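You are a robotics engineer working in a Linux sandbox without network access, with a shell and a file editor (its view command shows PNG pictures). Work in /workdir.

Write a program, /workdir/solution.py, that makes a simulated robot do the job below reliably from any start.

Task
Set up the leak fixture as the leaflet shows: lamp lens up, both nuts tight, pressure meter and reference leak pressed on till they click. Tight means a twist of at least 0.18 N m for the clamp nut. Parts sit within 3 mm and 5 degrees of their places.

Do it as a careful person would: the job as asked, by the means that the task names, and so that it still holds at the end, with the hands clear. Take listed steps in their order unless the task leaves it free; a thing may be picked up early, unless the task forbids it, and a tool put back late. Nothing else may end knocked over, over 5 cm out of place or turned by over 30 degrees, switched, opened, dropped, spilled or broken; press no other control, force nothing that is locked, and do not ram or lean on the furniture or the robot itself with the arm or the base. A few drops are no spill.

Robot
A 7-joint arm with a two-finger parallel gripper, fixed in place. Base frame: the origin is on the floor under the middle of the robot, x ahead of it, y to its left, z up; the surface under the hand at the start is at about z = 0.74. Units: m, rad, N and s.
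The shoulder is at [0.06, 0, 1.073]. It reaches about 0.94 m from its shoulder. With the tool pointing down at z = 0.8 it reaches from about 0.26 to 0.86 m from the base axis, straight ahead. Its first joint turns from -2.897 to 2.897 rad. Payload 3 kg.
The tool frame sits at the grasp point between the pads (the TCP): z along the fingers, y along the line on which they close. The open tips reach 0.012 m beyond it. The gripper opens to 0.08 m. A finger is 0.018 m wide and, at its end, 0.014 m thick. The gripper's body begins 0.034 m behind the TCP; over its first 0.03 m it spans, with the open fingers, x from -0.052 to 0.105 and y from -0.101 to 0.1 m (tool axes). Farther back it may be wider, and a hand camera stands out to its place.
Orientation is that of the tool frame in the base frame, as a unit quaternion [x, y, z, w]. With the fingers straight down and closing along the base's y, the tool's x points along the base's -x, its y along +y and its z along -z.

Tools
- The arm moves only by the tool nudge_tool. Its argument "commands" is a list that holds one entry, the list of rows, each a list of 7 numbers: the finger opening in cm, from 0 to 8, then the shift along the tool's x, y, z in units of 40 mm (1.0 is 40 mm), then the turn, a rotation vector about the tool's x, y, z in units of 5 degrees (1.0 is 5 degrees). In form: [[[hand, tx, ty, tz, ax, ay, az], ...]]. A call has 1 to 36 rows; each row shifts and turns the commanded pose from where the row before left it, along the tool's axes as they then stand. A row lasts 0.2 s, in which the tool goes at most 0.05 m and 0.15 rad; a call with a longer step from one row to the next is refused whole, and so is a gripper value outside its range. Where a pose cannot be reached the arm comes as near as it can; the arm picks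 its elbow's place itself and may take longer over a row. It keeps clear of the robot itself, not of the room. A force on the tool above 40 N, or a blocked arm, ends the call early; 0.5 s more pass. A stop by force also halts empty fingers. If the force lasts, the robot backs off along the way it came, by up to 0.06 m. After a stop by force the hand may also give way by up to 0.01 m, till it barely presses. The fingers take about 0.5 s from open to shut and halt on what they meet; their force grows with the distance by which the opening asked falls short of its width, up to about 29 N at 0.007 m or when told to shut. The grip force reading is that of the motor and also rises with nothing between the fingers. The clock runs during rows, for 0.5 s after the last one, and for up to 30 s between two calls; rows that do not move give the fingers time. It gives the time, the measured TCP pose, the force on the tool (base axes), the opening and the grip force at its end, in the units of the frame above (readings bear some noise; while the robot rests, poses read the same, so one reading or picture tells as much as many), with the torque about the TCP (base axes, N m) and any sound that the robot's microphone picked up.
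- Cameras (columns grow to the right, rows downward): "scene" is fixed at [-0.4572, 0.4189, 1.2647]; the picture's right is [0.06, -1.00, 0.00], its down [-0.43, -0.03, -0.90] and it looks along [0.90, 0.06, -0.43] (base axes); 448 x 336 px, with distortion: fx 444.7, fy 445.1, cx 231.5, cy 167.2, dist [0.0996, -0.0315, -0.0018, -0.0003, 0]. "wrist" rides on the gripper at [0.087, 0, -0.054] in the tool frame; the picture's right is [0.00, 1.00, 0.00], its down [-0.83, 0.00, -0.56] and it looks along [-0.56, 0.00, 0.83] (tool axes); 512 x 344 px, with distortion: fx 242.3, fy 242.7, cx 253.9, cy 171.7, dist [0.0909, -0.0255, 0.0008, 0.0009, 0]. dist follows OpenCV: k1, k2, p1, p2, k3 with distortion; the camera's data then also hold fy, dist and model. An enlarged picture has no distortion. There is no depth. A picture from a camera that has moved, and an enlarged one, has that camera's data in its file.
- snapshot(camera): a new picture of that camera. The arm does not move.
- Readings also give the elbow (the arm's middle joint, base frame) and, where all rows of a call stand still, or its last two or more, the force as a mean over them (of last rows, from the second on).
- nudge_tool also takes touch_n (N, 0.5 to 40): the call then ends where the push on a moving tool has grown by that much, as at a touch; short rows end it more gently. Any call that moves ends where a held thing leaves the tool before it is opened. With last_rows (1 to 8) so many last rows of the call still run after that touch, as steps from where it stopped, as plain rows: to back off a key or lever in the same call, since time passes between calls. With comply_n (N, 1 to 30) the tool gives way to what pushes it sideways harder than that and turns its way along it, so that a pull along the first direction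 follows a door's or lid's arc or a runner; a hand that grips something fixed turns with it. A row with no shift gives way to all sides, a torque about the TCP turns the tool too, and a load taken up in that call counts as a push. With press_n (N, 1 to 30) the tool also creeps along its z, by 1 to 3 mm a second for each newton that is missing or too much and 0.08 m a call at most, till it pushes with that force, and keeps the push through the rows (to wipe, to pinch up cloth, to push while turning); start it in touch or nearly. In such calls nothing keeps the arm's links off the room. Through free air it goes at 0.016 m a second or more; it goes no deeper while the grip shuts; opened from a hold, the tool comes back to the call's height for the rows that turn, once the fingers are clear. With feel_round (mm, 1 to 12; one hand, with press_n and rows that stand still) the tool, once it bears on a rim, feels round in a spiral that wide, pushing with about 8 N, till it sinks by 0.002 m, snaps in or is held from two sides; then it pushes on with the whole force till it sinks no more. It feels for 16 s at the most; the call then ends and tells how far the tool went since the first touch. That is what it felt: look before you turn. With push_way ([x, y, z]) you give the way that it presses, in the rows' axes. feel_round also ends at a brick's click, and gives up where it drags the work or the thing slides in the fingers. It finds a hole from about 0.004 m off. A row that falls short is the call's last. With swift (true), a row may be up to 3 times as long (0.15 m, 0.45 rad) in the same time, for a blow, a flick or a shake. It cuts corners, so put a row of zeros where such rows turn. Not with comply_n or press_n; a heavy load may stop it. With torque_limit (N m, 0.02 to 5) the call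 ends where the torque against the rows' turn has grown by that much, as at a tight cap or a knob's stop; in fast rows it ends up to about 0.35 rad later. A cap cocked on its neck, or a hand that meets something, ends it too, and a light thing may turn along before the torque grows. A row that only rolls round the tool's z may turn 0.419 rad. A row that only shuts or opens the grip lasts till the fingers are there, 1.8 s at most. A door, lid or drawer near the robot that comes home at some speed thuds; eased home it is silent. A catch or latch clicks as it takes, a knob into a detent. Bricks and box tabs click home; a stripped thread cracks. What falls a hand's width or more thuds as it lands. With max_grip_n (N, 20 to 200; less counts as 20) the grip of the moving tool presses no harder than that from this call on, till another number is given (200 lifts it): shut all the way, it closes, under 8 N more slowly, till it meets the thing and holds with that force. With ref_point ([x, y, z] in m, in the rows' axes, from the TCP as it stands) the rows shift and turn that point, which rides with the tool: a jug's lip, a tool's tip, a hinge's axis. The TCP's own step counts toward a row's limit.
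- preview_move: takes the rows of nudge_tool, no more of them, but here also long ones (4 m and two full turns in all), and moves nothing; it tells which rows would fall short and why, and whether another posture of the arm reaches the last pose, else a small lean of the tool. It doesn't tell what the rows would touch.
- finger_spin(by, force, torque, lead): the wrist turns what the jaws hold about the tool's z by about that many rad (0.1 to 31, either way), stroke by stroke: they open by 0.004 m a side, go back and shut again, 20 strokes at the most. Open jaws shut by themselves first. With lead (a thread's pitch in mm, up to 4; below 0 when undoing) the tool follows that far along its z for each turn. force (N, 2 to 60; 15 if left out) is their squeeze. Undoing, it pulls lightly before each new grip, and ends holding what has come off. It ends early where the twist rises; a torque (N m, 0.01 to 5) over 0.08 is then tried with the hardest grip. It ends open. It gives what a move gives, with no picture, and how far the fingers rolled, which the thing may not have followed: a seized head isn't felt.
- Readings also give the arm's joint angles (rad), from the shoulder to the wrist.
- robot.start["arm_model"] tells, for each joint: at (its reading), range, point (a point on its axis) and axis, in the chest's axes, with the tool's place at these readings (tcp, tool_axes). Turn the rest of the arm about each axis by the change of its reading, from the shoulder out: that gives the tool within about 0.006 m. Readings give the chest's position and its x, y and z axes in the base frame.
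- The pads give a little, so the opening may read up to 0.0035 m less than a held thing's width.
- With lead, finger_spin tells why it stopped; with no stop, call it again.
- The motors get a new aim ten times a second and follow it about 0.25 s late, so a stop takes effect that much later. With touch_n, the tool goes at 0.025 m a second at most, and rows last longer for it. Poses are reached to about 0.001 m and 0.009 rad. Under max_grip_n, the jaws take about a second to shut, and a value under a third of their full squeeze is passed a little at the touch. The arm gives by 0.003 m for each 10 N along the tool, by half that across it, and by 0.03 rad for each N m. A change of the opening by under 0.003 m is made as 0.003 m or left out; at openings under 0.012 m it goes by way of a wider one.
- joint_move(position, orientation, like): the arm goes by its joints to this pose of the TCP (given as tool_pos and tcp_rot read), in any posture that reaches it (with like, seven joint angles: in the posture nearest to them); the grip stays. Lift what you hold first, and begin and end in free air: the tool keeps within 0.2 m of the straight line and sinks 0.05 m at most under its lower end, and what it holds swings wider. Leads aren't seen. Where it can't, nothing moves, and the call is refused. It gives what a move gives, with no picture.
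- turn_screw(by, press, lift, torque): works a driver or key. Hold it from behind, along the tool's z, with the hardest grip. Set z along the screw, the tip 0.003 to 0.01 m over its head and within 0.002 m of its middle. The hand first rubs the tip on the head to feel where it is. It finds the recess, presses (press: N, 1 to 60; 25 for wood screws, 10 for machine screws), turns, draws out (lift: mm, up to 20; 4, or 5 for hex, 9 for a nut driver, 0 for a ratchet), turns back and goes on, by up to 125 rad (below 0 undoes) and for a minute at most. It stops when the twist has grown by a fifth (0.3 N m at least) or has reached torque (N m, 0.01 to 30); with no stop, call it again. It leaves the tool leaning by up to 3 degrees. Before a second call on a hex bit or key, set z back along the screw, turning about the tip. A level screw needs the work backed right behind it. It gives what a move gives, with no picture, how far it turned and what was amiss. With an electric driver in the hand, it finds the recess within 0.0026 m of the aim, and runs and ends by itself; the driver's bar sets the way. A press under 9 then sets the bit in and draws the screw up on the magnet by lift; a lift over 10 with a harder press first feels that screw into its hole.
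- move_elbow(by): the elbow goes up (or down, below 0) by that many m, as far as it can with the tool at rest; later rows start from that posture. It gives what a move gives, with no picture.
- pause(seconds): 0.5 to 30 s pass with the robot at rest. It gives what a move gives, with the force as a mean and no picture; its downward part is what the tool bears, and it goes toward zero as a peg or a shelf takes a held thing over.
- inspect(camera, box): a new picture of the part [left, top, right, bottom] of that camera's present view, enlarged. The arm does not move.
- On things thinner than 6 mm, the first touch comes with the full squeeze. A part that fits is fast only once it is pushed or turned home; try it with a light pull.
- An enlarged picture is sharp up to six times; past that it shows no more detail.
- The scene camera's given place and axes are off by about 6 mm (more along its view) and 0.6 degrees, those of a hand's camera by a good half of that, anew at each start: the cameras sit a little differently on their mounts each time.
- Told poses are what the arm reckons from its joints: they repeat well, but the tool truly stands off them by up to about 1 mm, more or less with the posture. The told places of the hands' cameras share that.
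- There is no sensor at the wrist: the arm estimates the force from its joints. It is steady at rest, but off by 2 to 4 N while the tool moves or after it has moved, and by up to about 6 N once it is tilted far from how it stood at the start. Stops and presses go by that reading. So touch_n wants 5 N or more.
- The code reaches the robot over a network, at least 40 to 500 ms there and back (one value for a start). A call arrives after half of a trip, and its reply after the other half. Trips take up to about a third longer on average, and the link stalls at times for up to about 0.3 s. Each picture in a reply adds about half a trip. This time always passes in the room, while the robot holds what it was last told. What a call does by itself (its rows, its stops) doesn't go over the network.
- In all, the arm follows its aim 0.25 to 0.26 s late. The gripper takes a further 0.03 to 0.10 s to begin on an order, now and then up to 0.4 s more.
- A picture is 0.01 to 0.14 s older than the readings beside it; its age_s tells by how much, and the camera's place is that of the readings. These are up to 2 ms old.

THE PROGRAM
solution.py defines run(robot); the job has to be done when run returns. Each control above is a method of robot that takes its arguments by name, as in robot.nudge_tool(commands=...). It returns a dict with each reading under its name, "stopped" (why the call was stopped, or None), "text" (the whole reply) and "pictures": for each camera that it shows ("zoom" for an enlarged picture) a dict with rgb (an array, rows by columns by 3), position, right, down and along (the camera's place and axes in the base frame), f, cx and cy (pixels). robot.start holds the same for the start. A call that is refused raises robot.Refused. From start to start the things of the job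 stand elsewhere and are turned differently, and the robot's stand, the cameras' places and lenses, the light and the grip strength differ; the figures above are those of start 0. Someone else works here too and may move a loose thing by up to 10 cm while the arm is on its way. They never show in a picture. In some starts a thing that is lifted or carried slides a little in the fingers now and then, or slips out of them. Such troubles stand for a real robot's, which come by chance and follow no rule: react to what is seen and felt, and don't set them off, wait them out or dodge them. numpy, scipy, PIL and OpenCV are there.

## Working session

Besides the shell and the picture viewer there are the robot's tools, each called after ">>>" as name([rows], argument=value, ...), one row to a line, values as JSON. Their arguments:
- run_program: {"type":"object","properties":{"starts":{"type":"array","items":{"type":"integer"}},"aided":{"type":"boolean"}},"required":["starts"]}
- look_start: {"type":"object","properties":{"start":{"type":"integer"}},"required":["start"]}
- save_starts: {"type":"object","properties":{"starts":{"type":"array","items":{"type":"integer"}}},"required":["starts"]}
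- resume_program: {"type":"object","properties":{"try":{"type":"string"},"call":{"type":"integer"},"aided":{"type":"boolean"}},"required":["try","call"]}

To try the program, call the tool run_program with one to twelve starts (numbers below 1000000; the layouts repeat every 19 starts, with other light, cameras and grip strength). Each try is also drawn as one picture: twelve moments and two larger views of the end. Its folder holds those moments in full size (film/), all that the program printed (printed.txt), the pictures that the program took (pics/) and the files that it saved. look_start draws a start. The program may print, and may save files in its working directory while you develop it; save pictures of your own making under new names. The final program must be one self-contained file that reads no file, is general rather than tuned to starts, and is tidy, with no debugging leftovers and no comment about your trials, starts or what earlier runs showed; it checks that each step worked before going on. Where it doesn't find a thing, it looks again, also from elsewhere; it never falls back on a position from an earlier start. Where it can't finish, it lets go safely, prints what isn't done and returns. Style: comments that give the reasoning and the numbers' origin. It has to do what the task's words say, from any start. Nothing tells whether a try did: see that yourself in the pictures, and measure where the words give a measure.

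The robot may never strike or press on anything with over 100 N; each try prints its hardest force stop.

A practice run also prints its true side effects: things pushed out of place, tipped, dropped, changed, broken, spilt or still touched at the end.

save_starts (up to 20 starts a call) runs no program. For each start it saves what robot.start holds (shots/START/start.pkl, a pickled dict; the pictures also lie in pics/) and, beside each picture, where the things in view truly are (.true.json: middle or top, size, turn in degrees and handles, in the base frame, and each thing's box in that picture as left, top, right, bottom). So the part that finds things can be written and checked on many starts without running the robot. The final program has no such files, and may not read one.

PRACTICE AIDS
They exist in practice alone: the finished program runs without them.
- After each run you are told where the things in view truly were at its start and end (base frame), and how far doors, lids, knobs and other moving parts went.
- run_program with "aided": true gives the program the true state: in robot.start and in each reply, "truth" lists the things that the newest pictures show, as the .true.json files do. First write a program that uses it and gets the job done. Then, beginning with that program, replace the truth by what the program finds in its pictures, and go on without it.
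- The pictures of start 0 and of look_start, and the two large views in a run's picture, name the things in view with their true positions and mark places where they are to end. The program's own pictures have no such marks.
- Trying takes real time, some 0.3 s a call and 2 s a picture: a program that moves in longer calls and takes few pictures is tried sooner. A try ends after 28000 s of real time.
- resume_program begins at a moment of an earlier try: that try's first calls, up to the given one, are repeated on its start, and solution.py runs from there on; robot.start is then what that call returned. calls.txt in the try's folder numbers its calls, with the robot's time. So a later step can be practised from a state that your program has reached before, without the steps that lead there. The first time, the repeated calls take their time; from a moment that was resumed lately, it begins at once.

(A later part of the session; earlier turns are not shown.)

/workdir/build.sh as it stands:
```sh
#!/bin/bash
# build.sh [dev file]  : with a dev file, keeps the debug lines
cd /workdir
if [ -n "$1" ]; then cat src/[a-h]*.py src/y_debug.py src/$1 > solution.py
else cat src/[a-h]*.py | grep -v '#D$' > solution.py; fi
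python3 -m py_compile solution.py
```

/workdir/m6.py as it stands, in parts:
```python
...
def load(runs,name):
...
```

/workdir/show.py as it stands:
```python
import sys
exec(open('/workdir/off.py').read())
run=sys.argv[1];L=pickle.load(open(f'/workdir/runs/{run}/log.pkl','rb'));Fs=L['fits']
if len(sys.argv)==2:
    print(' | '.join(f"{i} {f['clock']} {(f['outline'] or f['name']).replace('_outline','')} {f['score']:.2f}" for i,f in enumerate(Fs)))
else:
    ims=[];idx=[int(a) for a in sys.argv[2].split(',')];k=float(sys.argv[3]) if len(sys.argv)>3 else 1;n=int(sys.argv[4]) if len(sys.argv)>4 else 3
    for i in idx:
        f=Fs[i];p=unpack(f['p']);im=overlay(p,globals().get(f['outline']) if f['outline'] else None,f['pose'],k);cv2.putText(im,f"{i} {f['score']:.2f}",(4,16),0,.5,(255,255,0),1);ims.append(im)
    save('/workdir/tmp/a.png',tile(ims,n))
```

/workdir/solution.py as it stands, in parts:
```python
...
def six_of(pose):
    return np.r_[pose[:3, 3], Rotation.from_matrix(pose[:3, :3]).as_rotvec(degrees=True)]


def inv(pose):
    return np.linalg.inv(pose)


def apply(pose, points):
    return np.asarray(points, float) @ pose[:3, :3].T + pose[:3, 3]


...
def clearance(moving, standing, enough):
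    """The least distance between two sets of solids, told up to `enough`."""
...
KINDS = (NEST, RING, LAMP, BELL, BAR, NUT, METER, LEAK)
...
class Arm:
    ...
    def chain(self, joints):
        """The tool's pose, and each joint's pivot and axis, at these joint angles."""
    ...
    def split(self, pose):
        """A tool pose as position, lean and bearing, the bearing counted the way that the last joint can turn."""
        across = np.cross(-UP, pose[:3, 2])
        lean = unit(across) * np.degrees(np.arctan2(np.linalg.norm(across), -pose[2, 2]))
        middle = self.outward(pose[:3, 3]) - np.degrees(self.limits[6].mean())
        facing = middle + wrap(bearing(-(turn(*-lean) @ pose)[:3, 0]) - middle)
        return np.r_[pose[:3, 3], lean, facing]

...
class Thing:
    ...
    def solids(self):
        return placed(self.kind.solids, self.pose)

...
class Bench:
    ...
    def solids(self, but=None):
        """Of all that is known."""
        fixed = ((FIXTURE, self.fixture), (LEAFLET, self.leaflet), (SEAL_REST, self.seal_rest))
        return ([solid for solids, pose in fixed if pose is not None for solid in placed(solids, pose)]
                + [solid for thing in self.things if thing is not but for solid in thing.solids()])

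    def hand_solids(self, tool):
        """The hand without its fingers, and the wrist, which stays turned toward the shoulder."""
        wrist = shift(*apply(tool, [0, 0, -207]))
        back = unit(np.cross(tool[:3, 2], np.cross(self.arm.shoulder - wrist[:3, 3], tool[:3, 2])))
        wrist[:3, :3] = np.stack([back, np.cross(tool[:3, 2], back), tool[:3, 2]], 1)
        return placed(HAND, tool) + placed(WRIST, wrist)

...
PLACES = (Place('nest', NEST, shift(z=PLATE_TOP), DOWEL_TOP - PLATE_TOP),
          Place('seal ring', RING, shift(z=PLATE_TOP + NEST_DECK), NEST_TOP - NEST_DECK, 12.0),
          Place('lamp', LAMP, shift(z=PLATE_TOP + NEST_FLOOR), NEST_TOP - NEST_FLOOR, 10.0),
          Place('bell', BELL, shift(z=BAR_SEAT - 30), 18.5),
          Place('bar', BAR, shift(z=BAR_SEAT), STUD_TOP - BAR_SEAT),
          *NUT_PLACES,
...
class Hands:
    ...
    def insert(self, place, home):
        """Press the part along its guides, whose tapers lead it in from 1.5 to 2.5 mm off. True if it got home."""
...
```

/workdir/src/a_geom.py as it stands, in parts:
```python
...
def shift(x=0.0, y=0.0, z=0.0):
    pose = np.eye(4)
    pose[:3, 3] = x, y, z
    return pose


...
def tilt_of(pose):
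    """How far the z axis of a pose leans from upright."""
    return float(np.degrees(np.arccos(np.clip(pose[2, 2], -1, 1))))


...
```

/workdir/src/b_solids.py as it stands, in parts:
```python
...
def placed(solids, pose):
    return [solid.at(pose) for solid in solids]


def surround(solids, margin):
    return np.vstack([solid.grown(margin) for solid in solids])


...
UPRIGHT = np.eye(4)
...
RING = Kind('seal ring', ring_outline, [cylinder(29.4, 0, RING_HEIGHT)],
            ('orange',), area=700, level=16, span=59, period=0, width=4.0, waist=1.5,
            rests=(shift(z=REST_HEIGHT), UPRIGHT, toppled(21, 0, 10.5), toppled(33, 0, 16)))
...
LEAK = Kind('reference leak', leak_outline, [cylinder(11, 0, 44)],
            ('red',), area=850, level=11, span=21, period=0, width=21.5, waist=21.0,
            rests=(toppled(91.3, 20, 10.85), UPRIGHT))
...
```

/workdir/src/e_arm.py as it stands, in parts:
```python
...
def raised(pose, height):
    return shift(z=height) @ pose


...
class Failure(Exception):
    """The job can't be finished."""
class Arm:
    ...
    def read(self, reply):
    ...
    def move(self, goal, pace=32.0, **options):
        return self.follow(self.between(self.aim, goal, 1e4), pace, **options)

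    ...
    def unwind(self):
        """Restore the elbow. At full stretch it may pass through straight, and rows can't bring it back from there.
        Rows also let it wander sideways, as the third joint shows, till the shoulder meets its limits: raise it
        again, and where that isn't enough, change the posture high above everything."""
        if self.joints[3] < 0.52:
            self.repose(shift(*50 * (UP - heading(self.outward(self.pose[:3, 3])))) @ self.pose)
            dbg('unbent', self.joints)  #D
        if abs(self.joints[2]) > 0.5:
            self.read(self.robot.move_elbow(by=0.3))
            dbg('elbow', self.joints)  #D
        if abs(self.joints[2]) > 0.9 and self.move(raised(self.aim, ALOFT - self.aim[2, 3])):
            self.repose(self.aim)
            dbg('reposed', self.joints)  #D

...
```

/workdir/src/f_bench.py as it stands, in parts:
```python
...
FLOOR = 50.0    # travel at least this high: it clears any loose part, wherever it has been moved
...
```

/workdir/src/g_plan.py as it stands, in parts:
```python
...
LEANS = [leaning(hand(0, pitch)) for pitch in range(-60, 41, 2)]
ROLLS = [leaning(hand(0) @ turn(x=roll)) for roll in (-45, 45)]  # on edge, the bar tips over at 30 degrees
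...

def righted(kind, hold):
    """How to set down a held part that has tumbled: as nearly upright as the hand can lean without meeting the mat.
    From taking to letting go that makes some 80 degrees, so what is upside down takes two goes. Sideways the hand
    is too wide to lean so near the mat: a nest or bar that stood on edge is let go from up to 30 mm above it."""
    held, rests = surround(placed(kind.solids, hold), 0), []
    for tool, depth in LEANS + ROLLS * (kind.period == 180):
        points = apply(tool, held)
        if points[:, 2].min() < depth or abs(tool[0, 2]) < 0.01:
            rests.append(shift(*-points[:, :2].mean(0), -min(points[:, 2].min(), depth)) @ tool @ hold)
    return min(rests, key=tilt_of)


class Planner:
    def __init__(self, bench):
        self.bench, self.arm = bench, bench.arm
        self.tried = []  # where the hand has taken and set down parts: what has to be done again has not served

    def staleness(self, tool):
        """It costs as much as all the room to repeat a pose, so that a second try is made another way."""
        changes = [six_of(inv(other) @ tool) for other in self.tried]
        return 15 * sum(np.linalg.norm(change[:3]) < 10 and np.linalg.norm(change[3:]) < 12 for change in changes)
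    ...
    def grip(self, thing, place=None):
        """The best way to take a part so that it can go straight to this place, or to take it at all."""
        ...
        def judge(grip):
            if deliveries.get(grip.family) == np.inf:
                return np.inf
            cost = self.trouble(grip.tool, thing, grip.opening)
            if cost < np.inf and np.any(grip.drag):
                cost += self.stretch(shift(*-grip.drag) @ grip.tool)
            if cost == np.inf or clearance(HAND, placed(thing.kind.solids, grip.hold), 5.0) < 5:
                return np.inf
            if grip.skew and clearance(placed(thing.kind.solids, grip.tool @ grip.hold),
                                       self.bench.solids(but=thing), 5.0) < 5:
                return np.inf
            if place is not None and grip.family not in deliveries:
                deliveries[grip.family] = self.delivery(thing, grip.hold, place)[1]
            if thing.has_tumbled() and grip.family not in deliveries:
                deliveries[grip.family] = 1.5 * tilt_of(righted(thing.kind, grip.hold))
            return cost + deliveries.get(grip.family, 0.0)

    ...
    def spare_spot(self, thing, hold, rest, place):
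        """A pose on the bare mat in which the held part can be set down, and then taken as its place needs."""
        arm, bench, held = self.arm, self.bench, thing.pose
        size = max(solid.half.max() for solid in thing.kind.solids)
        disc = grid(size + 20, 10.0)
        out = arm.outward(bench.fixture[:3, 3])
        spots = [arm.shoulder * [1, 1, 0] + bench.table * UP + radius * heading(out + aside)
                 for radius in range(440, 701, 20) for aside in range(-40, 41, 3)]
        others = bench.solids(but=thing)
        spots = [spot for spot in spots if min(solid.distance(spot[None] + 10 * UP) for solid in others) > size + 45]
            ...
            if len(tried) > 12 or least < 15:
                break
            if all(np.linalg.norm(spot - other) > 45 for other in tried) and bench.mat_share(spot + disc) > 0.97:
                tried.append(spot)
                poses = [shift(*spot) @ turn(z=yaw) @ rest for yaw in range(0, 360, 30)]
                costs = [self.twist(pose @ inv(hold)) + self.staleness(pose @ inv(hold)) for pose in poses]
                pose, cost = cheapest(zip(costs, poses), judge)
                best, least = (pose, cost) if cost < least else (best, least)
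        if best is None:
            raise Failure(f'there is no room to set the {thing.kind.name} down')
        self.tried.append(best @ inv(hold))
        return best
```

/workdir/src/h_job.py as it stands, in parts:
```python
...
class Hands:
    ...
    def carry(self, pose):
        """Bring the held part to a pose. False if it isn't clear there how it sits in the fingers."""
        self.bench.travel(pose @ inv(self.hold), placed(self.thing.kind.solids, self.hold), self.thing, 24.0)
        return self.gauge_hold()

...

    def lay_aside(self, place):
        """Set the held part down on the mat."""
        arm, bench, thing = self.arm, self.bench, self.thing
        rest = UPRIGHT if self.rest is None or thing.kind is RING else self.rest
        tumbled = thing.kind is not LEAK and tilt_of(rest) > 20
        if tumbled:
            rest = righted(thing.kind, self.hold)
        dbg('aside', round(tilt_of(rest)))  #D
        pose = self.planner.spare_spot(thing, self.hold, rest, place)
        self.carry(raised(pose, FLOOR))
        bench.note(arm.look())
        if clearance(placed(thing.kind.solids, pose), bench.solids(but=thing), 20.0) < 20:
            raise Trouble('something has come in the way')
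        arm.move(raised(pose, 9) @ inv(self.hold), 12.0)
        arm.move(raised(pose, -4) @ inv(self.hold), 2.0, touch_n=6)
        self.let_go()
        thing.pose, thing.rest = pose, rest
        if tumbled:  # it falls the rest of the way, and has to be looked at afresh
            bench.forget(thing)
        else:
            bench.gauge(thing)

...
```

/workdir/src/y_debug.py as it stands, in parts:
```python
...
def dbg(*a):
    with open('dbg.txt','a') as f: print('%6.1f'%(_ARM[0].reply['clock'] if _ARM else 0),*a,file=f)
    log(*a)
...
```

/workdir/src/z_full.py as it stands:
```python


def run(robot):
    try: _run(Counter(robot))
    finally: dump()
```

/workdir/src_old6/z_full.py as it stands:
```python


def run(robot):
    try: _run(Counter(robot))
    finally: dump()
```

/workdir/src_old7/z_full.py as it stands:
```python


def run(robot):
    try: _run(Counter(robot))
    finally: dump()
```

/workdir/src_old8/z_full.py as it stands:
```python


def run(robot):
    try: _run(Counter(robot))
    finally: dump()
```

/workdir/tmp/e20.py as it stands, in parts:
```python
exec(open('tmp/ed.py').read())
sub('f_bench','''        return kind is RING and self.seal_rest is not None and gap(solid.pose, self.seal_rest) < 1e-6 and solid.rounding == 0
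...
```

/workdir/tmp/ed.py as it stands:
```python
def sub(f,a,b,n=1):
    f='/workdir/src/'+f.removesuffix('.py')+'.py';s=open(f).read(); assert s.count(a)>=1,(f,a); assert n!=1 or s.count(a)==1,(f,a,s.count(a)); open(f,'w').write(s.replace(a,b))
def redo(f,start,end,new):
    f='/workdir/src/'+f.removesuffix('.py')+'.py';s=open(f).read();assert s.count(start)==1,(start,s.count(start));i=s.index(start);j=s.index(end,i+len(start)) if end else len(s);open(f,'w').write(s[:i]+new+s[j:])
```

>>> run_program(starts=[105,106,107,108,109,110,111,112,113,114,115,116])

```text
start 105: the program ran to its end; ended at 790 s after 350 calls; force stops 0; side effects: none; picture: runs/067_start105/film.png
truly, at the start (base frame, m): nylon nest middle [0.62, 0.551, 0.758], turned -22.0 degrees; seal ring middle [0.421, 0.666, 0.755], turned 101.0 degrees; deck lamp middle [0.249, 0.578, 0.757], turned -25.0 degrees; test bell middle [0.391, 0.446, 0.755], turned 143.0 degrees; clamp bar middle [0.873, 0.092, 0.747], turned 11.0 degrees; pressure meter middle [0.552, 0.163, 0.759], turned 22.0 degrees; reference leak middle [0.727, 0.19, 0.751], turned 142.0 degrees; clamp nut middle [0.777, 0.363, 0.75], turned -99.0 degrees; clamp nut middle [0.705, 0.125, 0.75], turned -139.0 degrees
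truly, at the end (base frame, m): nylon nest middle [0.612, 0.4, 0.778], turned -45.0 degrees; seal ring middle [0.613, 0.4, 0.788], turned -169.0 degrees; deck lamp middle [0.612, 0.4, 0.792], turned -96.0 degrees; test bell middle [0.612, 0.399, 0.806], turned -171.0 degrees; clamp bar middle [0.611, 0.399, 0.829], turned -45.0 degrees; pressure meter middle [0.518, 0.419, 0.788], turned -174.0 degrees; reference leak middle [0.631, 0.306, 0.79], turned -117.0 degrees; clamp nut middle [0.661, 0.35, 0.846], turned -130.0 degrees; clamp nut middle [0.562, 0.449, 0.846], turned -135.0 degrees
fit the bell: it slipped out of the fingers
The fixture is set up.

start 106: the program ran to its end; ended at 929 s after 333 calls; force stops 0; side effects: none; picture: runs/067_start106/film.png
truly, at the start (base frame, m): nylon nest middle [0.225, 0.494, 0.758], turned 98.0 degrees; seal ring middle [0.09, 0.712, 0.755], turned 146.0 degrees; deck lamp middle [-0.002, 0.774, 0.757], turned 79.0 degrees; test bell middle [0.077, 0.841, 0.755], turned 133.0 degrees; clamp bar middle [0.666, 0.467, 0.747], turned -140.0 degrees; pressure meter middle [0.455, 0.379, 0.759], turned -48.0 degrees; reference leak middle [0.542, 0.543, 0.751], turned 142.0 degrees; clamp nut middle [0.741, 0.441, 0.75], turned -24.0 degrees; clamp nut middle [0.416, 0.453, 0.75], turned 91.0 degrees
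truly, at the end (base frame, m): nylon nest middle [0.364, 0.646, 0.778], turned 135.0 degrees; seal ring middle [0.365, 0.647, 0.788], turned 177.0 degrees; deck lamp middle [0.365, 0.645, 0.792], turned 74.0 degrees; test bell middle [0.364, 0.646, 0.806], turned 143.0 degrees; clamp bar middle [0.365, 0.647, 0.829], turned -45.0 degrees; pressure meter middle [0.271, 0.667, 0.788], turned 106.0 degrees; reference leak middle [0.384, 0.554, 0.79], turned -63.0 degrees; clamp nut middle [0.414, 0.598, 0.846], turned -17.0 degrees; clamp nut middle [0.315, 0.696, 0.846], turned -127.0 degrees
fit the nut on the blue side: it slipped out of the fingers
The fixture is set up.

start 107: the program ran to its end; ended at 959 s after 323 calls; force stops 1, the hardest at 40 N; side effects: none; picture: runs/067_start107/film.png
truly, at the start (base frame, m): nylon nest middle [0.237, 0.509, 0.758], turned -103.0 degrees; seal ring middle [0.303, 0.826, 0.755], turned 138.0 degrees; deck lamp middle [0.416, 0.324, 0.757], turned 111.0 degrees; test bell middle [0.332, 0.619, 0.755], turned 64.0 degrees; clamp bar middle [0.672, 0.335, 0.747], turned 130.0 degrees; pressure meter middle [0.754, 0.398, 0.759], turned 131.0 degrees; reference leak middle [0.699, 0.512, 0.751], turned -12.0 degrees; clamp nut middle [0.627, 0.282, 0.75], turned 141.0 degrees; clamp nut middle [0.688, 0.436, 0.75], turned 68.0 degrees
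truly, at the end (base frame, m): nylon nest middle [0.506, 0.506, 0.778], turned -45.0 degrees; seal ring middle [0.506, 0.505, 0.788], turned 53.0 degrees; deck lamp middle [0.506, 0.505, 0.792], turned 156.0 degrees; test bell middle [0.505, 0.506, 0.806], turned 75.0 degrees; clamp bar middle [0.506, 0.505, 0.829], turned -45.0 degrees; pressure meter middle [0.412, 0.525, 0.788], turned 167.0 degrees; reference leak middle [0.525, 0.412, 0.79], turned -19.0 degrees; clamp nut middle [0.456, 0.555, 0.846], turned 140.0 degrees; clamp nut middle [0.555, 0.456, 0.846], turned 61.0 degrees
fit the reference leak: the arm was stopped on its way
The fixture is set up.

start 108: the program ran to its end; ended at 776 s after 312 calls; force stops 0; side effects: none; picture: runs/067_start108/film.png
truly, at the start (base frame, m): nylon nest middle [0.385, 0.378, 0.758], turned -163.0 degrees; seal ring middle [0.183, 0.633, 0.755], turned 170.0 degrees; deck lamp middle [0.402, 0.602, 0.757], turned -60.0 degrees; test bell middle [0.34, 0.773, 0.755], turned 47.0 degrees; clamp bar middle [0.848, 0.348, 0.747], turned -24.0 degrees; pressure meter middle [0.762, 0.151, 0.759], turned -147.0 degrees; reference leak middle [0.555, 0.137, 0.751], turned 177.0 degrees; clamp nut middle [0.428, 0.249, 0.75], turned -179.0 degrees; clamp nut middle [0.679, 0.195, 0.75], turned -75.0 degrees
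truly, at the end (base frame, m): nylon nest middle [0.542, 0.47, 0.778], turned 135.0 degrees; seal ring middle [0.542, 0.471, 0.788], turned -173.0 degrees; deck lamp middle [0.541, 0.47, 0.792], turned -57.0 degrees; test bell middle [0.541, 0.47, 0.806], turned -29.0 degrees; clamp bar middle [0.541, 0.469, 0.829], turned -45.0 degrees; pressure meter middle [0.448, 0.49, 0.788], turned 25.0 degrees; reference leak middle [0.561, 0.377, 0.79], turned -42.0 degrees; clamp nut middle [0.59, 0.421, 0.846], turned 163.0 degrees; clamp nut middle [0.491, 0.52, 0.846], turned -69.0 degrees
The fixture is set up.

start 109: the program ran to its end; ended at 780 s after 322 calls; force stops 0; side effects: none; picture: runs/067_start109/film.png
truly, at the start (base frame, m): nylon nest middle [0.406, 0.564, 0.758], turned 24.0 degrees; seal ring middle [0.304, 0.676, 0.755], turned 131.0 degrees; deck lamp middle [0.639, 0.516, 0.757], turned -40.0 degrees; test bell middle [0.49, 0.655, 0.755], turned 75.0 degrees; clamp bar middle [0.517, 0.267, 0.747], turned 124.0 degrees; pressure meter middle [0.416, 0.374, 0.759], turned -22.0 degrees; reference leak middle [0.734, 0.467, 0.751], turned -125.0 degrees; clamp nut middle [0.781, 0.421, 0.75], turned 122.0 degrees; clamp nut middle [0.643, 0.278, 0.75], turned -139.0 degrees
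truly, at the end (base frame, m): nylon nest middle [0.576, 0.435, 0.778], turned -45.0 degrees; seal ring middle [0.576, 0.435, 0.788], turned 90.0 degrees; deck lamp middle [0.576, 0.434, 0.792], turned -77.0 degrees; test bell middle [0.576, 0.435, 0.806], turned 22.0 degrees; clamp bar middle [0.577, 0.434, 0.829], turned -45.0 degrees; pressure meter middle [0.483, 0.455, 0.788], turned 109.0 degrees; reference leak middle [0.596, 0.342, 0.79], turned -143.0 degrees; clamp nut middle [0.626, 0.385, 0.846], turned -9.0 degrees; clamp nut middle [0.527, 0.484, 0.846], turned -85.0 degrees
fit the nut on the red side: it sits badly in the fingers
fit the nut on the red side: it slipped out of the fingers
The fixture is set up.

start 110: the program ran to its end; ended at 773 s after 306 calls; force stops 0; side effects: none; picture: runs/067_start110/film.png
truly, at the start (base frame, m): nylon nest middle [0.53, 0.605, 0.758], turned 0.0 degrees; seal ring middle [0.362, 0.757, 0.755], turned 98.0 degrees; deck lamp middle [0.759, 0.364, 0.757], turned -156.0 degrees; test bell middle [0.424, 0.669, 0.755], turned 158.0 degrees; clamp bar middle [0.753, 0.143, 0.747], turned 60.0 degrees; pressure meter middle [0.736, 0.272, 0.759], turned 158.0 degrees; reference leak middle [0.855, 0.256, 0.751], turned 72.0 degrees; clamp nut middle [0.718, 0.454, 0.75], turned -169.0 degrees; clamp nut middle [0.481, 0.347, 0.75], turned -3.0 degrees
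truly, at the end (base frame, m): nylon nest middle [0.577, 0.435, 0.778], turned -45.0 degrees; seal ring middle [0.577, 0.435, 0.788], turned -2.0 degrees; deck lamp middle [0.576, 0.434, 0.792], turned -178.0 degrees; test bell middle [0.578, 0.434, 0.806], turned 106.0 degrees; clamp bar middle [0.575, 0.435, 0.829], turned -45.0 degrees; pressure meter middle [0.483, 0.455, 0.788], turned -7.0 degrees; reference leak middle [0.852, 0.258, 0.75], turned 146.0 degrees; clamp nut middle [0.626, 0.385, 0.846], turned -15.0 degrees; clamp nut middle [0.527, 0.484, 0.846], turned -33.0 degrees
fit the seal ring: the fingers did not shut on it
fit the seal ring: it has to be taken another way
fit the seal ring: it does not sit right
Stopped: there is no room to set the reference leak down. Not done: fit the reference leak.

start 111: the program ran to its end; ended at 870 s after 325 calls; force stops 0; side effects: none; picture: runs/067_start111/film.png
truly, at the start (base frame, m): nylon nest middle [0.455, 0.556, 0.758], turned -160.0 degrees; seal ring middle [0.367, 0.665, 0.755], turned 136.0 degrees; deck lamp middle [0.434, 0.35, 0.757], turned -44.0 degrees; test bell middle [0.726, 0.484, 0.755], turned 148.0 degrees; clamp bar middle [0.826, 0.362, 0.747], turned -33.0 degrees; pressure meter middle [0.849, 0.165, 0.759], turned 169.0 degrees; reference leak middle [0.744, 0.238, 0.751], turned 56.0 degrees; clamp nut middle [0.658, 0.221, 0.75], turned 128.0 degrees; clamp nut middle [0.683, 0.049, 0.75], turned 120.0 degrees
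truly, at the end (base frame, m): nylon nest middle [0.612, 0.4, 0.778], turned 135.0 degrees; seal ring middle [0.612, 0.4, 0.788], turned 90.0 degrees; deck lamp middle [0.611, 0.4, 0.792], turned -81.0 degrees; test bell middle [0.611, 0.399, 0.806], turned 135.0 degrees; clamp bar middle [0.612, 0.399, 0.829], turned -46.0 degrees; pressure meter middle [0.518, 0.419, 0.788], turned -164.0 degrees; reference leak middle [0.631, 0.306, 0.79], turned -18.0 degrees; clamp nut middle [0.661, 0.35, 0.846], turned 81.0 degrees; clamp nut middle [0.562, 0.449, 0.846], turned 125.0 degrees
fit the nut on the blue side: it is not between the fingers
fit the nut on the blue side: it has to be taken another way
The fixture is set up.

start 112: the program ran to its end; ended at 787 s after 304 calls; force stops 0; side effects: none; picture: runs/067_start112/film.png
truly, at the start (base frame, m): nylon nest middle [0.374, 0.587, 0.758], turned -168.0 degrees; seal ring middle [0.387, 0.732, 0.755], turned 105.0 degrees; deck lamp middle [0.523, 0.62, 0.757], turned 59.0 degrees; test bell middle [0.158, 0.629, 0.755], turned -67.0 degrees; clamp bar middle [0.485, 0.219, 0.747], turned 173.0 degrees; pressure meter middle [0.462, 0.36, 0.759], turned 145.0 degrees; reference leak middle [0.76, 0.413, 0.751], turned -19.0 degrees; clamp nut middle [0.664, 0.523, 0.75], turned 81.0 degrees; clamp nut middle [0.74, 0.263, 0.75], turned -49.0 degrees
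truly, at the end (base frame, m): nylon nest middle [0.541, 0.471, 0.778], turned 135.0 degrees; seal ring middle [0.541, 0.471, 0.788], turned -173.0 degrees; deck lamp middle [0.541, 0.47, 0.792], turned 95.0 degrees; test bell middle [0.542, 0.471, 0.806], turned -136.0 degrees; clamp bar middle [0.541, 0.471, 0.829], turned 135.0 degrees; pressure meter middle [0.448, 0.49, 0.788], turned -76.0 degrees; reference leak middle [0.561, 0.377, 0.79], turned -19.0 degrees; clamp nut middle [0.59, 0.421, 0.846], turned -132.0 degrees; clamp nut middle [0.491, 0.52, 0.846], turned -43.0 degrees
The fixture is set up.

start 113: the program ran to its end; ended at 819 s after 329 calls; force stops 0; side effects: none; picture: runs/067_start113/film.png
truly, at the start (base frame, m): nylon nest middle [0.413, 0.63, 0.758], turned -141.0 degrees; seal ring middle [0.362, 0.726, 0.755], turned 169.0 degrees; deck lamp middle [0.534, 0.578, 0.757], turned -4.0 degrees; test bell middle [0.344, 0.492, 0.755], turned -43.0 degrees; clamp bar middle [0.86, 0.35, 0.747], turned 129.0 degrees; pressure meter middle [0.692, 0.468, 0.759], turned 31.0 degrees; reference leak middle [0.709, 0.188, 0.751], turned 24.0 degrees; clamp nut middle [0.53, 0.126, 0.75], turned -129.0 degrees; clamp nut middle [0.826, 0.22, 0.75], turned -48.0 degrees
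truly, at the end (base frame, m): nylon nest middle [0.576, 0.436, 0.778], turned 135.0 degrees; seal ring middle [0.577, 0.436, 0.788], turned 77.0 degrees; deck lamp middle [0.575, 0.436, 0.792], turned -49.0 degrees; test bell middle [0.576, 0.436, 0.806], turned -96.0 degrees; clamp bar middle [0.576, 0.436, 0.829], turned 135.0 degrees; pressure meter middle [0.483, 0.455, 0.788], turned 10.0 degrees; reference leak middle [0.596, 0.342, 0.79], turned -108.0 degrees; clamp nut middle [0.527, 0.484, 0.846], turned -128.0 degrees; clamp nut middle [0.626, 0.385, 0.846], turned -64.0 degrees
fit the nest: it slipped out of the fingers
fit the reference leak: it slipped out of the fingers
The fixture is set up.

start 114: the program ran to its end; ended at 792 s after 312 calls; force stops 0; side effects: none; picture: runs/067_start114/film.png
truly, at the start (base frame, m): nylon nest middle [0.302, 0.602, 0.758], turned 61.0 degrees; seal ring middle [0.233, 0.748, 0.755], turned 157.0 degrees; deck lamp middle [0.132, 0.661, 0.757], turned 36.0 degrees; test bell middle [0.455, 0.704, 0.755], turned -133.0 degrees; clamp bar middle [0.805, 0.28, 0.747], turned 77.0 degrees; pressure meter middle [0.607, 0.147, 0.759], turned 138.0 degrees; reference leak middle [0.595, 0.336, 0.751], turned 59.0 degrees; clamp nut middle [0.644, 0.577, 0.75], turned 132.0 degrees; clamp nut middle [0.697, 0.521, 0.75], turned -71.0 degrees
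truly, at the end (base frame, m): nylon nest middle [0.505, 0.506, 0.778], turned -45.0 degrees; seal ring middle [0.505, 0.506, 0.788], turned 170.0 degrees; deck lamp middle [0.505, 0.505, 0.792], turned 39.0 degrees; test bell middle [0.504, 0.506, 0.806], turned -155.0 degrees; clamp bar middle [0.506, 0.505, 0.829], turned 135.0 degrees; pressure meter middle [0.412, 0.525, 0.788], turned -58.0 degrees; reference leak middle [0.525, 0.412, 0.79], turned -18.0 degrees; clamp nut middle [0.555, 0.456, 0.846], turned 80.0 degrees; clamp nut middle [0.456, 0.555, 0.846], turned -80.0 degrees
fit the bell: it is not where it was
The fixture is set up.

start 115: the program ran to its end; ended at 796 s after 302 calls; force stops 0; side effects: none; picture: runs/067_start115/film.png
truly, at the start (base frame, m): nylon nest middle [0.365, 0.572, 0.758], turned -93.0 degrees; seal ring middle [0.214, 0.558, 0.755], turned 172.0 degrees; deck lamp middle [0.383, 0.462, 0.757], turned -45.0 degrees; test bell middle [0.455, 0.7, 0.755], turned -66.0 degrees; clamp bar middle [0.66, 0.292, 0.747], turned 33.0 degrees; pressure meter middle [0.715, 0.448, 0.759], turned 133.0 degrees; reference leak middle [0.773, 0.263, 0.751], turned 22.0 degrees; clamp nut middle [0.912, 0.25, 0.75], turned -119.0 degrees; clamp nut middle [0.831, 0.242, 0.75], turned 118.0 degrees; seal rest middle [0.214, 0.558, 0.746], turned 82.0 degrees
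truly, at the end (base frame, m): nylon nest middle [0.576, 0.434, 0.778], turned -45.0 degrees; seal ring middle [0.576, 0.435, 0.788], turned 79.0 degrees; deck lamp middle [0.576, 0.434, 0.792], turned -98.0 degrees; test bell middle [0.576, 0.434, 0.806], turned -144.0 degrees; clamp bar middle [0.577, 0.434, 0.829], turned -45.0 degrees; pressure meter middle [0.483, 0.455, 0.788], turned 136.0 degrees; reference leak middle [0.596, 0.342, 0.79], turned -62.0 degrees; clamp nut middle [0.626, 0.385, 0.846], turned 119.0 degrees; clamp nut middle [0.527, 0.484, 0.846], turned 128.0 degrees
The fixture is set up.

start 116: the program ran to its end; ended at 849 s after 331 calls; force stops 0; side effects: none; picture: runs/067_start116/film.png
truly, at the start (base frame, m): nylon nest middle [0.439, 0.74, 0.758], turned -106.0 degrees; seal ring middle [0.22, 0.755, 0.755], turned 120.0 degrees; deck lamp middle [0.575, 0.58, 0.757], turned -23.0 degrees; test bell middle [0.256, 0.633, 0.755], turned 107.0 degrees; clamp bar middle [0.755, 0.149, 0.747], turned -99.0 degrees; pressure meter middle [0.429, 0.411, 0.759], turned -124.0 degrees; reference leak middle [0.674, 0.501, 0.751], turned 40.0 degrees; clamp nut middle [0.584, 0.362, 0.75], turned 74.0 degrees; clamp nut middle [0.567, 0.293, 0.75], turned 139.0 degrees
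truly, at the end (base frame, m): nylon nest middle [0.506, 0.505, 0.778], turned 135.0 degrees; seal ring middle [0.506, 0.506, 0.788], turned -173.0 degrees; deck lamp middle [0.505, 0.505, 0.792], turned 12.0 degrees; test bell middle [0.505, 0.506, 0.806], turned 118.0 degrees; clamp bar middle [0.506, 0.505, 0.829], turned -45.0 degrees; pressure meter middle [0.412, 0.525, 0.788], turned 12.0 degrees; reference leak middle [0.525, 0.412, 0.79], turned -63.0 degrees; clamp nut middle [0.555, 0.456, 0.846], turned 124.0 degrees; clamp nut middle [0.456, 0.555, 0.846], turned 132.0 degrees
fit the nest: it slipped out of the fingers
The fixture is set up.
```

```bash
cd /workdir; tail -8 runs/067_start110/dbg.txt | cut -c1-130; tail -7 runs/067_start110/log.txt | cut -c1-220; echo; grep -B6 -A8 "TROUBLE the arm" runs/067_start107/log.txt | cut -c1-330
```

```text
 739.7 pressed [-2.  -4.7 23.2] True
 743.8 PLACED pressure meter [ 0.  -0.3  1.9 -0.6 -0.8  0. ] 0.86
 743.8 plan reference leak False (25, 0, 0) -15 19 r 834
 747.0 elbow [ 0.475  0.527  0.36   2.047 -0.766  0.515 -1.808]
 753.7 gauge reference leak [ 1.5 -1.9 -1.1 -0.2  0.  -0. ] 1.0
 759.0 closed 21.3 23.2 [-0.1 -0.8 -0.7]
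 760.1 hold 0.86 [ 3.3 -1.1  6.7  0.4 21.2  0.4]
 760.1 aside 91
 763.3 stop [ -7.7   0.7 -15.9   0.    0.    0.2] [-0.9 -1.6  0.6]
 763.3 #302 nudge_tool {} 1 -> 764.1 0.0211 22.8 [-0.7, -1.6, 0.3] [0.06, 0.0, -0.31] Q 0.12 1.3 0.29 0.92 0.08 0.64 -0.91 EQ 
 764.1 #303 nudge_tool {} 1 -> 765.1 0.0311 0.1 [-0.6, -1.5, 0.3] [0.07, 0.01, -0.31] Q 0.12 1.3 0.29 0.92 0.08 0.64 -0.91 EQ 
 765.1 #304 nudge_tool {} 5 -> 766.7 0.0311 0.0 [-1.3, -0.9, 0.1] [0.14, -0.13, -0.44] Q 0.1 1.19 0.29 1.02 0.08 0.65 -0.89 EQ 
 766.7 #305 nudge_tool {} 6 -> 768.5 0.0311 0.1 [0.3, 1.2, -1.5] [-0.17, 0.07, -0.33] Q 0.09 1.09 0.3 1.08 0.08 0.7 -0.87 EQ 
 768.5 travel [121 157 192 227 263 298 333 360]
 768.5 #306 nudge_tool {} 18 -> 772.8 0.0801 0.0 [-0.4, 0.7, 0.1] [-0.02, -0.01, 0.13] Q 0.14 -0.06 0.17 2.02 0.0 1.38 -0.01 EQ 

 876.6 hold [-19.25  -0.08  15.98] [ 0.03  0.87 -0.15  0.16 -0.13  0.36] 0.9 19.4
 876.6 #289 move_elbow {'by': 0.3}  -> 880.1 0.0197 36.4 [0.0, 1.9, -1.2] [-0.01, 0.05, 0.18] Q 0.12 1.12 0.41 1.15 -0.42 1.43 -3.13 EQ stopped: the force on the tool passed its limit at 40 N (the readings are from after the stop); the commanded pose is now the measured one
 880.1 elbow [ 0.119  1.121  0.407  1.154 -0.417  1.426 -3.128]
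 880.1 travel [ 69  69  69  69  69  70  71  73  74  81  87  92  95 100 104 106 105 102  96  87 101 131]
 880.1 #290 nudge_tool {} 36 -> 888.6 0.0197 36.2 [-0.3, -1.0, -2.2] [0.27, 0.06, 0.0] Q 0.2 0.91 0.26 1.39 0.28 1.4 -1.22 EQ 
 888.6 stop [ 3.1  1.2 13.5 -2.3  0.6  0.2] [-0.3 -1.  -2.2]
 888.6 TROUBLE the arm was stopped on its way
 888.6 aside 91
 888.6 travel [92 82 76 75 73 73 72 70]
 888.6 #291 nudge_tool {} 26 -> 898.8 0.0197 36.4 [1.4, 1.0, -0.7] [-0.09, -0.03, -0.08] Q 0.3 0.62 0.13 2.12 0.49 -0.02 -0.64 EQ 
 898.8 hold [-18.83  -0.1   16.35] [ 0.1  -0.02 -0.38 -0.02  2.28 -0.02] 1.0 19.7
 898.8 #294 nudge_tool {} 5 -> 902.0 0.0197 36.0 [1.6, 0.5, 0.5] [0.08, 0.07, -0.03] Q 0.19 0.74 0.24 2.08 0.47 -0.16 -0.68 EQ 
 902.0 #295 nudge_tool {'touch_n': 6} 9 -> 904.5 0.0197 36.1 [1.4, 0.0, 0.3] [0.01, 0.01, 0.02] Q 0.18 0.77 0.25 2.07 0.47 -0.17 -0.68 EQ stopped in row 8: the force on the tool changed by as much as was asked; the commanded pose now lies on the row's line, as far along as the tool got
 904.5 stop [-1.8 -0.1 -4.1 -0.2 -0.   0.1] [1.4 0.  0.3]
 904.5 #296 nudge_tool {} 1 -> 905.7 0.0197 36.5 [1.5, 0.1, -0.1] [0.0, 0.01, 0.02] Q 0.18 0.77 0.25 2.07 0.47 -0.17 -0.68 EQ 
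```

```bash
cd /workdir; grep -B16 "passed its limit" runs/067_start107/log.txt | cut -c1-200 | grep -v "^.*line_up"; grep -h "passed its limit" runs/0[4-6]*/log.txt | cut -c1-90; python3 - <<'EOF'
import pickle
s=pickle.load(open('/workdir/shots/0/start.pkl','rb'));print(s['arm_model']['range'])
EOF
grep -B3 -A3 "move_elbow" runs/067_start107/calls.txt | tail -7; ls runs/067_start107/film | tr '\n' ' '
```

```text
 855.5 brass False 0.0
 855.5 brass True 0.0
 855.5 gauge reference leak [-0.5 -4.2  0.1 -0.8 -0.  -0. ] 1.0
 855.5 plan reference leak True (25, 180, 0) 0 19 r 663
 855.5 travel [64 65 66 67 68 69 70 71 72 73 74 75 76 77 78]
 855.5 #280 nudge_tool {} 36 -> 867.4 0.036 0.0 [0.7, -0.6, -1.6] [0.11, 0.11, 0.07] Q -0.04 1.09 0.67 1.17 -0.61 1.52 -3.03 EQ 
 867.4 brass True 0.96
 867.4 brass False 0.9
 867.4 gauge reference leak [-0.6 -0.1 -0.5  0.   0.   0. ] 0.95
 867.4 #283 nudge_tool {} 3 -> 870.3 0.036 0.1 [0.2, 0.6, 0.0] [0.05, 0.05, 0.23] Q -0.03 1.14 0.65 1.16 -0.63 1.48 -3.03 EQ 
 870.3 #284 nudge_tool {'touch_n': 8} 9 -> 873.1 0.036 0.0 [0.5, 1.4, -0.6] [-0.02, 0.11, 0.18] Q -0.01 1.19 0.63 1.13 -0.64 1.45 -3.03 EQ 
 873.1 close [-0.31 -0.09 -0.36] [-0.14  0.75  0.66  0.05  0.19  0.01] 0.83
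 873.1 #286 nudge_tool {'max_grip_n': 200} 1 -> 875.1 0.0194 35.9 [0.5, 1.3, -0.5] [0.0, 0.11, 0.18] Q -0.01 1.19 0.63 1.13 -0.64 1.45 -3.03 EQ 
 875.1 closed 19.4 35.9 [ 0.5  1.3 -0.5]
 875.1 #287 nudge_tool {} 3 -> 876.6 0.0194 35.4 [0.3, 1.5, -1.5] [-0.04, 0.16, 0.12] Q -0.02 1.17 0.64 1.15 -0.63 1.46 -3.03 EQ 
 876.6 hold [-19.25  -0.08  15.98] [ 0.03  0.87 -0.15  0.16 -0.13  0.36] 0.9 19.4
 876.6 #289 move_elbow {'by': 0.3}  -> 880.1 0.0197 36.4 [0.0, 1.9, -1.2] [-0.01, 0.05, 0.18] Q 0.12 1.12 0.41 1.15 -0.42 1.43 -3.13 EQ stopped: the force on the tool passed its limit at 40 N (the rea
  49.3 #34 nudge_tool {} 23 -> 55.8 0.0367 39.5 [0.4, -1.1, 0.2] [0.26, 0.12, -0.64] q4 0.
 876.6 #289 move_elbow {'by': 0.3}  -> 880.1 0.0197 36.4 [0.0, 1.9, -1.2] [-0.01, 0.05, 0.
[[-2.86234, 2.86234], [-1.72788, 1.72788], [-2.86234, 2.86234], [0.10472, 3.03687], [-2.86234, 2.86234], [-0.57596, 3.12414], [-3.64774, 2.07694]]
286 875.1 s nudge_tool
287 876.6 s nudge_tool
288 877.0 s inspect
289 880.1 s move_elbow
290 888.6 s nudge_tool
291 898.8 s nudge_tool
292 899.2 s inspect
00_0s.png 01_23s.png 02_53s.png 03_81s.png 04_115s.png 05_145s.png 06_185s.png 07_243s.png 08_304s.png 09_516s.png 10_772s.png 11_959s.png 
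```

```bash
cd /workdir; grep -B22 "855.5 brass False" runs/067_start107/log.txt | grep -vE "brass|hold|close" | cut -c1-170 | tail -14; python3 show.py 067_start107 | tr '|' '\n' | tail -14 | tr '\n' '|'; python3 - <<'EOF'
import sys,pickle
sys.path.insert(0,'/workdir')
import solution as S
from solution import *
class U(pickle.Unpickler):
    def persistent_load(s,p): return {'robot':lambda k:None,'kind':lambda k:KINDS[k],'place':lambda k:PLACES[k],'class':lambda k:getattr(S,k)}[p[0]](p[1])
n,h=U(open('/workdir/runs/067_start107/cp_12.pkl','rb')).load()
b,arm=h.bench,h.arm
print();print(n,six_of(b.fixture).round(),six_of(b.leaflet).round())
for q in ([-0.02,1.17,0.64,1.15,-0.63,1.46,-3.03],[0.12,1.12,0.41,1.15,-0.42,1.43,-3.13]):
    T,P,A=arm.chain(np.array(q));print(arm.split(T).round(),P.round().tolist(),apply(inv(b.leaflet),P[3:]).round().tolist(), round(clearance(b.hand_solids(T),b.solids(),100)))
EOF
```

```text
 826.6 #265 nudge_tool {} 3 -> 829.5 0.036 0.0 [0.8, 0.7, -1.4] [-0.02, 0.01, -0.09] Q 0.78 1.24 -0.13 0.88 -0.11 0.87 1.02 EQ 
 829.5 #266 nudge_tool {'touch_n': 8} 9 -> 832.2 0.036 0.0 [1.3, 1.2, 0.3] [-0.11, 0.08, -0.04] Q 0.78 1.3 -0.13 0.83 -0.11 0.86 1.02 EQ 
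 832.2 #268 nudge_tool {'max_grip_n': 200} 1 -> 834.2 0.0209 36.0 [1.2, 1.3, 0.2] [-0.12, 0.09, -0.05] Q 0.78 1.31 -0.13 0.83 -0.11 0.86 1.02 EQ 
 834.2 #269 nudge_tool {} 3 -> 835.8 0.0209 36.5 [1.0, 1.4, -1.9] [-0.05, -0.06, -0.13] Q 0.78 1.27 -0.13 0.86 -0.11 0.86 1.02 EQ 
 835.8 aside 91
 835.8 travel [ 79 109  84  69  69]
 835.8 #271 nudge_tool {} 20 -> 845.4 0.0209 35.8 [1.4, 0.8, -2.3] [0.0, -0.01, -0.03] Q 0.15 0.66 0.19 1.96 -0.18 0.29 -0.08 EQ 
 845.4 #274 nudge_tool {} 5 -> 848.6 0.0209 35.8 [1.6, -0.8, -0.5] [0.06, 0.0, 0.03] Q 0.18 0.76 0.16 1.92 -0.19 0.23 -0.07 EQ 
 848.6 stop [-1.   0.4  1.6  0.   0.   0.1] [ 1.6 -0.8 -0.5]
 848.6 #275 nudge_tool {'touch_n': 6} 8 -> 851.1 0.0209 35.8 [0.5, -1.5, 0.6] [0.11, -0.08, 0.09] Q 0.18 0.78 0.16 1.92 -0.19 0.21 -0.08 EQ stopped in row 8: the force on
 851.1 stop [-1.8  0.6 -4.5 -0.2 -0.1 -0.3] [ 0.5 -1.5  0.6]
 851.1 #276 nudge_tool {} 1 -> 852.2 0.0209 35.6 [0.7, -1.5, 0.2] [0.1, -0.09, 0.08] Q 0.18 0.78 0.16 1.92 -0.19 0.21 -0.08 EQ 
 852.2 #277 nudge_tool {} 1 -> 853.5 0.0319 0.0 [0.8, -1.3, -0.1] [0.11, -0.11, 0.08] Q 0.18 0.78 0.16 1.92 -0.19 0.21 -0.08 EQ 
 853.5 #278 nudge_tool {} 5 -> 855.5 0.0319 0.0 [1.1, 0.3, -2.3] [0.06, -0.06, -0.05] Q 0.15 0.67 0.19 1.96 -0.18 0.27 -0.09 EQ 
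 167 855.5 leak 1.00 | 168 867.4 leak 0.95 | 169 873.1 leak 0.83 | 170 876.6 leak 0.90 | 171 898.8 leak 1.00 | 172 908.9 leak 0.97 | 173 915.1 leak 0.93 | 174 921.0 leak 0.94 | 175 924.4 leak 0.99 | 176 935.2 leak 0.92 | 177 935.2 fixture 0.88 | 178 941.8 leak 0.95 | 179 949.6 leak 0.92 | 180 949.6 leak 0.92|
261 [505. 505. 739.  -0.  -0. -45.] [622. 715. 738. -23.  11. -50.]
[682. 233. 768. -12.  22.   0. 211.] [[60.0, 0.0, 1073.0], [60.0, 0.0, 1073.0], [351.0, -6.0, 1196.0], [378.0, 43.0, 1136.0], [694.0, 226.0, 992.0], [694.0, 226.0, 992.0], [718.0, 253.0, 858.0]] [[366.0, -725.0, 100.0], [425.0, -337.0, 123.0], [425.0, -337.0, 123.0], [419.0, -248.0, 17.0]] 100
[672. 233. 758. -13.  24.   0. 212.] [[60.0, 0.0, 1073.0], [60.0, 0.0, 1073.0], [342.0, 34.0, 1211.0], [371.0, 71.0, 1143.0], [689.0, 236.0, 982.0], [689.0, 236.0, 982.0], [712.0, 255.0, 847.0]] [[341.0, -716.0, 112.0], [414.0, -331.0, 115.0], [414.0, -331.0, 115.0], [413.0, -246.0, 5.0]] 100
```

```bash
cd /workdir; cat > tmp/e21.py <<'EOF'
exec(open('tmp/ed.py').read())
sub('e_arm','''        if abs(self.joints[2]) > 0.5:
            self.read(self.robot.move_elbow(by=0.3))
''','''        if abs(self.joints[2]) > 0.5 and self.move(raised(self.aim, 50), 16.0):  # the tool wanders by some 15 mm
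            if self.read(self.robot.move_elbow(by=0.3))['stopped']:
                self.aim = self.pose
''')
redo('g_plan','def righted(kind, hold):','class Planner:','''def nearest_rest(kind, hold, tilt=0.0):
    """How to set down a held part as nearly at this tilt as the hand can lean without meeting the mat. From taking
    to letting go that makes some 80 degrees, so what is upside down takes two goes. Sideways the hand is too wide
    to lean so near the mat: a nest or bar that stood on edge is let go from up to 30 mm above it."""
    held, rests = surround(placed(kind.solids, hold), 0), []
    for tool, depth in LEANS + ROLLS * (kind.period == 180):
        points = apply(tool, held)
        if points[:, 2].min() < depth or abs(tool[0, 2]) < 0.01:
            rests.append(shift(*-points[:, :2].mean(0), -min(points[:, 2].min(), depth)) @ tool @ hold)
    return min(rests, key=lambda rest: abs(tilt_of(rest) - tilt))


''')
sub('g_plan','tilt_of(righted(thing.kind, grip.hold))','tilt_of(nearest_rest(thing.kind, grip.hold))')
sub('g_plan','''        """A pose on the bare mat in which the held part can be set down, and then taken as its place needs."""''',
'''        """A pose on the bare mat in which the held part can be set down and then taken as its place needs, or None."""''')
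sub('g_plan','''        if best is None:
            raise Failure(f'there is no room to set the {thing.kind.name} down')
        self.tried.append(best @ inv(hold))
        return best
''','''        if best is not None:
            self.tried.append(best @ inv(hold))
        return best
''')
redo('h_job','    def lay_aside(self, place):','        self.carry(raised(pose, FLOOR))','''    def lay_aside(self, place):
        """Set the held part down on the mat as it lay. If it had tumbled, or has swung too far in the fingers
        for that, turn it as far as the hand can, and let it fall the rest of the way."""
        arm, bench, thing = self.arm, self.bench, self.thing
        rest = UPRIGHT if self.rest is None or thing.kind is RING else self.rest
        tumbled = thing.kind is not LEAK and tilt_of(rest) > 20
        pose = None if tumbled else self.planner.spare_spot(thing, self.hold, rest, place)
        falls = pose is None
        if falls:
            rest = nearest_rest(thing.kind, self.hold, 0.0 if tumbled else tilt_of(rest))
            pose = self.planner.spare_spot(thing, self.hold, rest, place)
        if pose is None:
            raise Failure(f'there is no room to set the {thing.kind.name} down')
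        dbg('aside', round(tilt_of(rest)), 'falls' * falls)  #D
''')
sub('h_job','''        if tumbled:  # it falls the rest of the way, and has to be looked at afresh
''','''        if falls:  # so it has to be looked for afresh
''')
EOF
python3 tmp/e21.py; ./build.sh z_full.py; grep -A22 -m1 "plan seal" runs/067_start110/dbg.txt | cut -c1-120; echo; grep -B5 -A7 "sits badly" runs/067_start109/dbg.txt | cut -c1-120; echo;  grep -B3 -A7 "not between" runs/067_start111/dbg.txt | cut -c1-120
```

```text
  61.0 plan seal ring True (-1, 15, np.float64(3.659000537368028)) 0.0 16 r 813
  71.2 gauge seal ring [ 1.5  1.1 -0.5  0.   0.  -0. ] 0.98
  81.0 closed 0.0 11.0 [-0.9 -0.8 -0.9]
  82.0 TROUBLE the fingers did not shut on it
  83.8 plan seal ring True (-1, 15, np.float64(3.659000537368028)) 0.0 17 r 814
  91.0 gauge seal ring [ 0.1 -0.  -0.1  0.2  0.1  0.1] 1.0
  91.0 TROUBLE it has to be taken another way
  94.2 plan seal ring True (1, -15, np.float64(3.659000537368028)) 0.0 18 r 800
 100.8 gauge seal ring [-0.9  0.2 -0.1 -0.1  0.3 -0. ] 0.99
 107.9 closed 4.4 23.0 [ 1.5 -1.1  0. ]
 116.2 fixture [-0.05 -0.2   0.32  0.04  0.03 -0.03] 0.73
 122.4 hook 7.0 [ 1.  -0.3 11.2  7.2 -0.5  0.1]
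 126.4 PLACED seal ring [ 1.1 -0.2  6.4 12.9 -2.3 79.6] 0.98
 126.4 TROUBLE it does not sit right
 132.5 PLACED seal ring [  0.8  -0.7   6.4  12.8  -3.7 -59.5] 1.0
 132.5 plan seal ring True (1, 0, np.float64(5.6)) 0.0 40 r 675
 139.7 gauge seal ring [ 0.3  0.2  0.4 -0.5  0.1 -0. ] 1.0
 145.7 closed 4.1 23.2 [-1.5 -1.1  0.6]
 148.6 fixture [ 0.43  0.56  0.02  0.01 -0.04  0.06] 0.94
 155.1 hook 4.2 [ 0.6  0.6 10.7  3.1 -0.2  0.4]
 159.0 PLACED seal ring [ 0.7  0.5  0.2  0.  -0.2  0. ] 0.98
 159.0 plan lamp True (0, 0, 0) 0 7 r 787
 163.2 gauge lamp [ 0.9 -1.  -0.7  0.   0.   0. ] 0.98

 216.2 PLACED nut [0.1 0.3 0.1 0.2 0.3 1.1] 1.0
 216.2 plan nut True (25, 0, 0) 0 10 r 833
 221.1 gauge nut [ 2.6 -0.9  1.3  0.   0.   0. ] 1.0
 226.7 closed 31.3 24.0 [-0.6 -1.7  0.7]
 228.0 hold 0.55 [ 0.  0. -0.  0.  0.  0.]
 228.0 TROUBLE it sits badly in the fingers
 228.0 aside 0
 230.5 TROUBLE it slipped out of the fingers
 235.5 plan nut True (25, 0, 0) 0 28 r 862
 242.1 gauge nut [ 1.8 -0.5  1.1  0.   0.   0.5] 1.0
 247.7 closed 31.3 23.9 [-1.   1.1  1.9]
 252.9 fixture [ 0.6  -0.57  0.15  0.    0.    0.13] 0.97
 257.4 in [ 1.1  0.3  6.9 -0.4 -0.7  0.4] [0.2 2.7 8.5]

 240.2 PLACED bar [ 0.8 -0.1  0.4 -1.  -0.1 -0.9] 0.84
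 240.2 plan nut True (0, 0, 0) 0 0 r 625
 245.3 gauge nut [ 0.1  0.3 -0.7  0.   0.  -0.1] 1.0
 250.7 TROUBLE it is not between the fingers
 253.3 plan nut True (0, 0, 0) 0 0 r 625
 255.3 gauge nut [ -0.    0.   -0.1   0.    0.  -19.8] 1.0
 255.3 TROUBLE it has to be taken another way
 260.6 plan nut True (0, 0, 0) 0 0 r 696
 262.6 gauge nut [ 1.4  0.3 -0.4  0.   0.  19.9] 1.0
 269.9 closed 30.4 38.5 [ 2.2 -0.6  1.2]
 278.3 fixture [ 0.2  -0.26  0.45  0.01 -0.08 -0.21] 0.97
```

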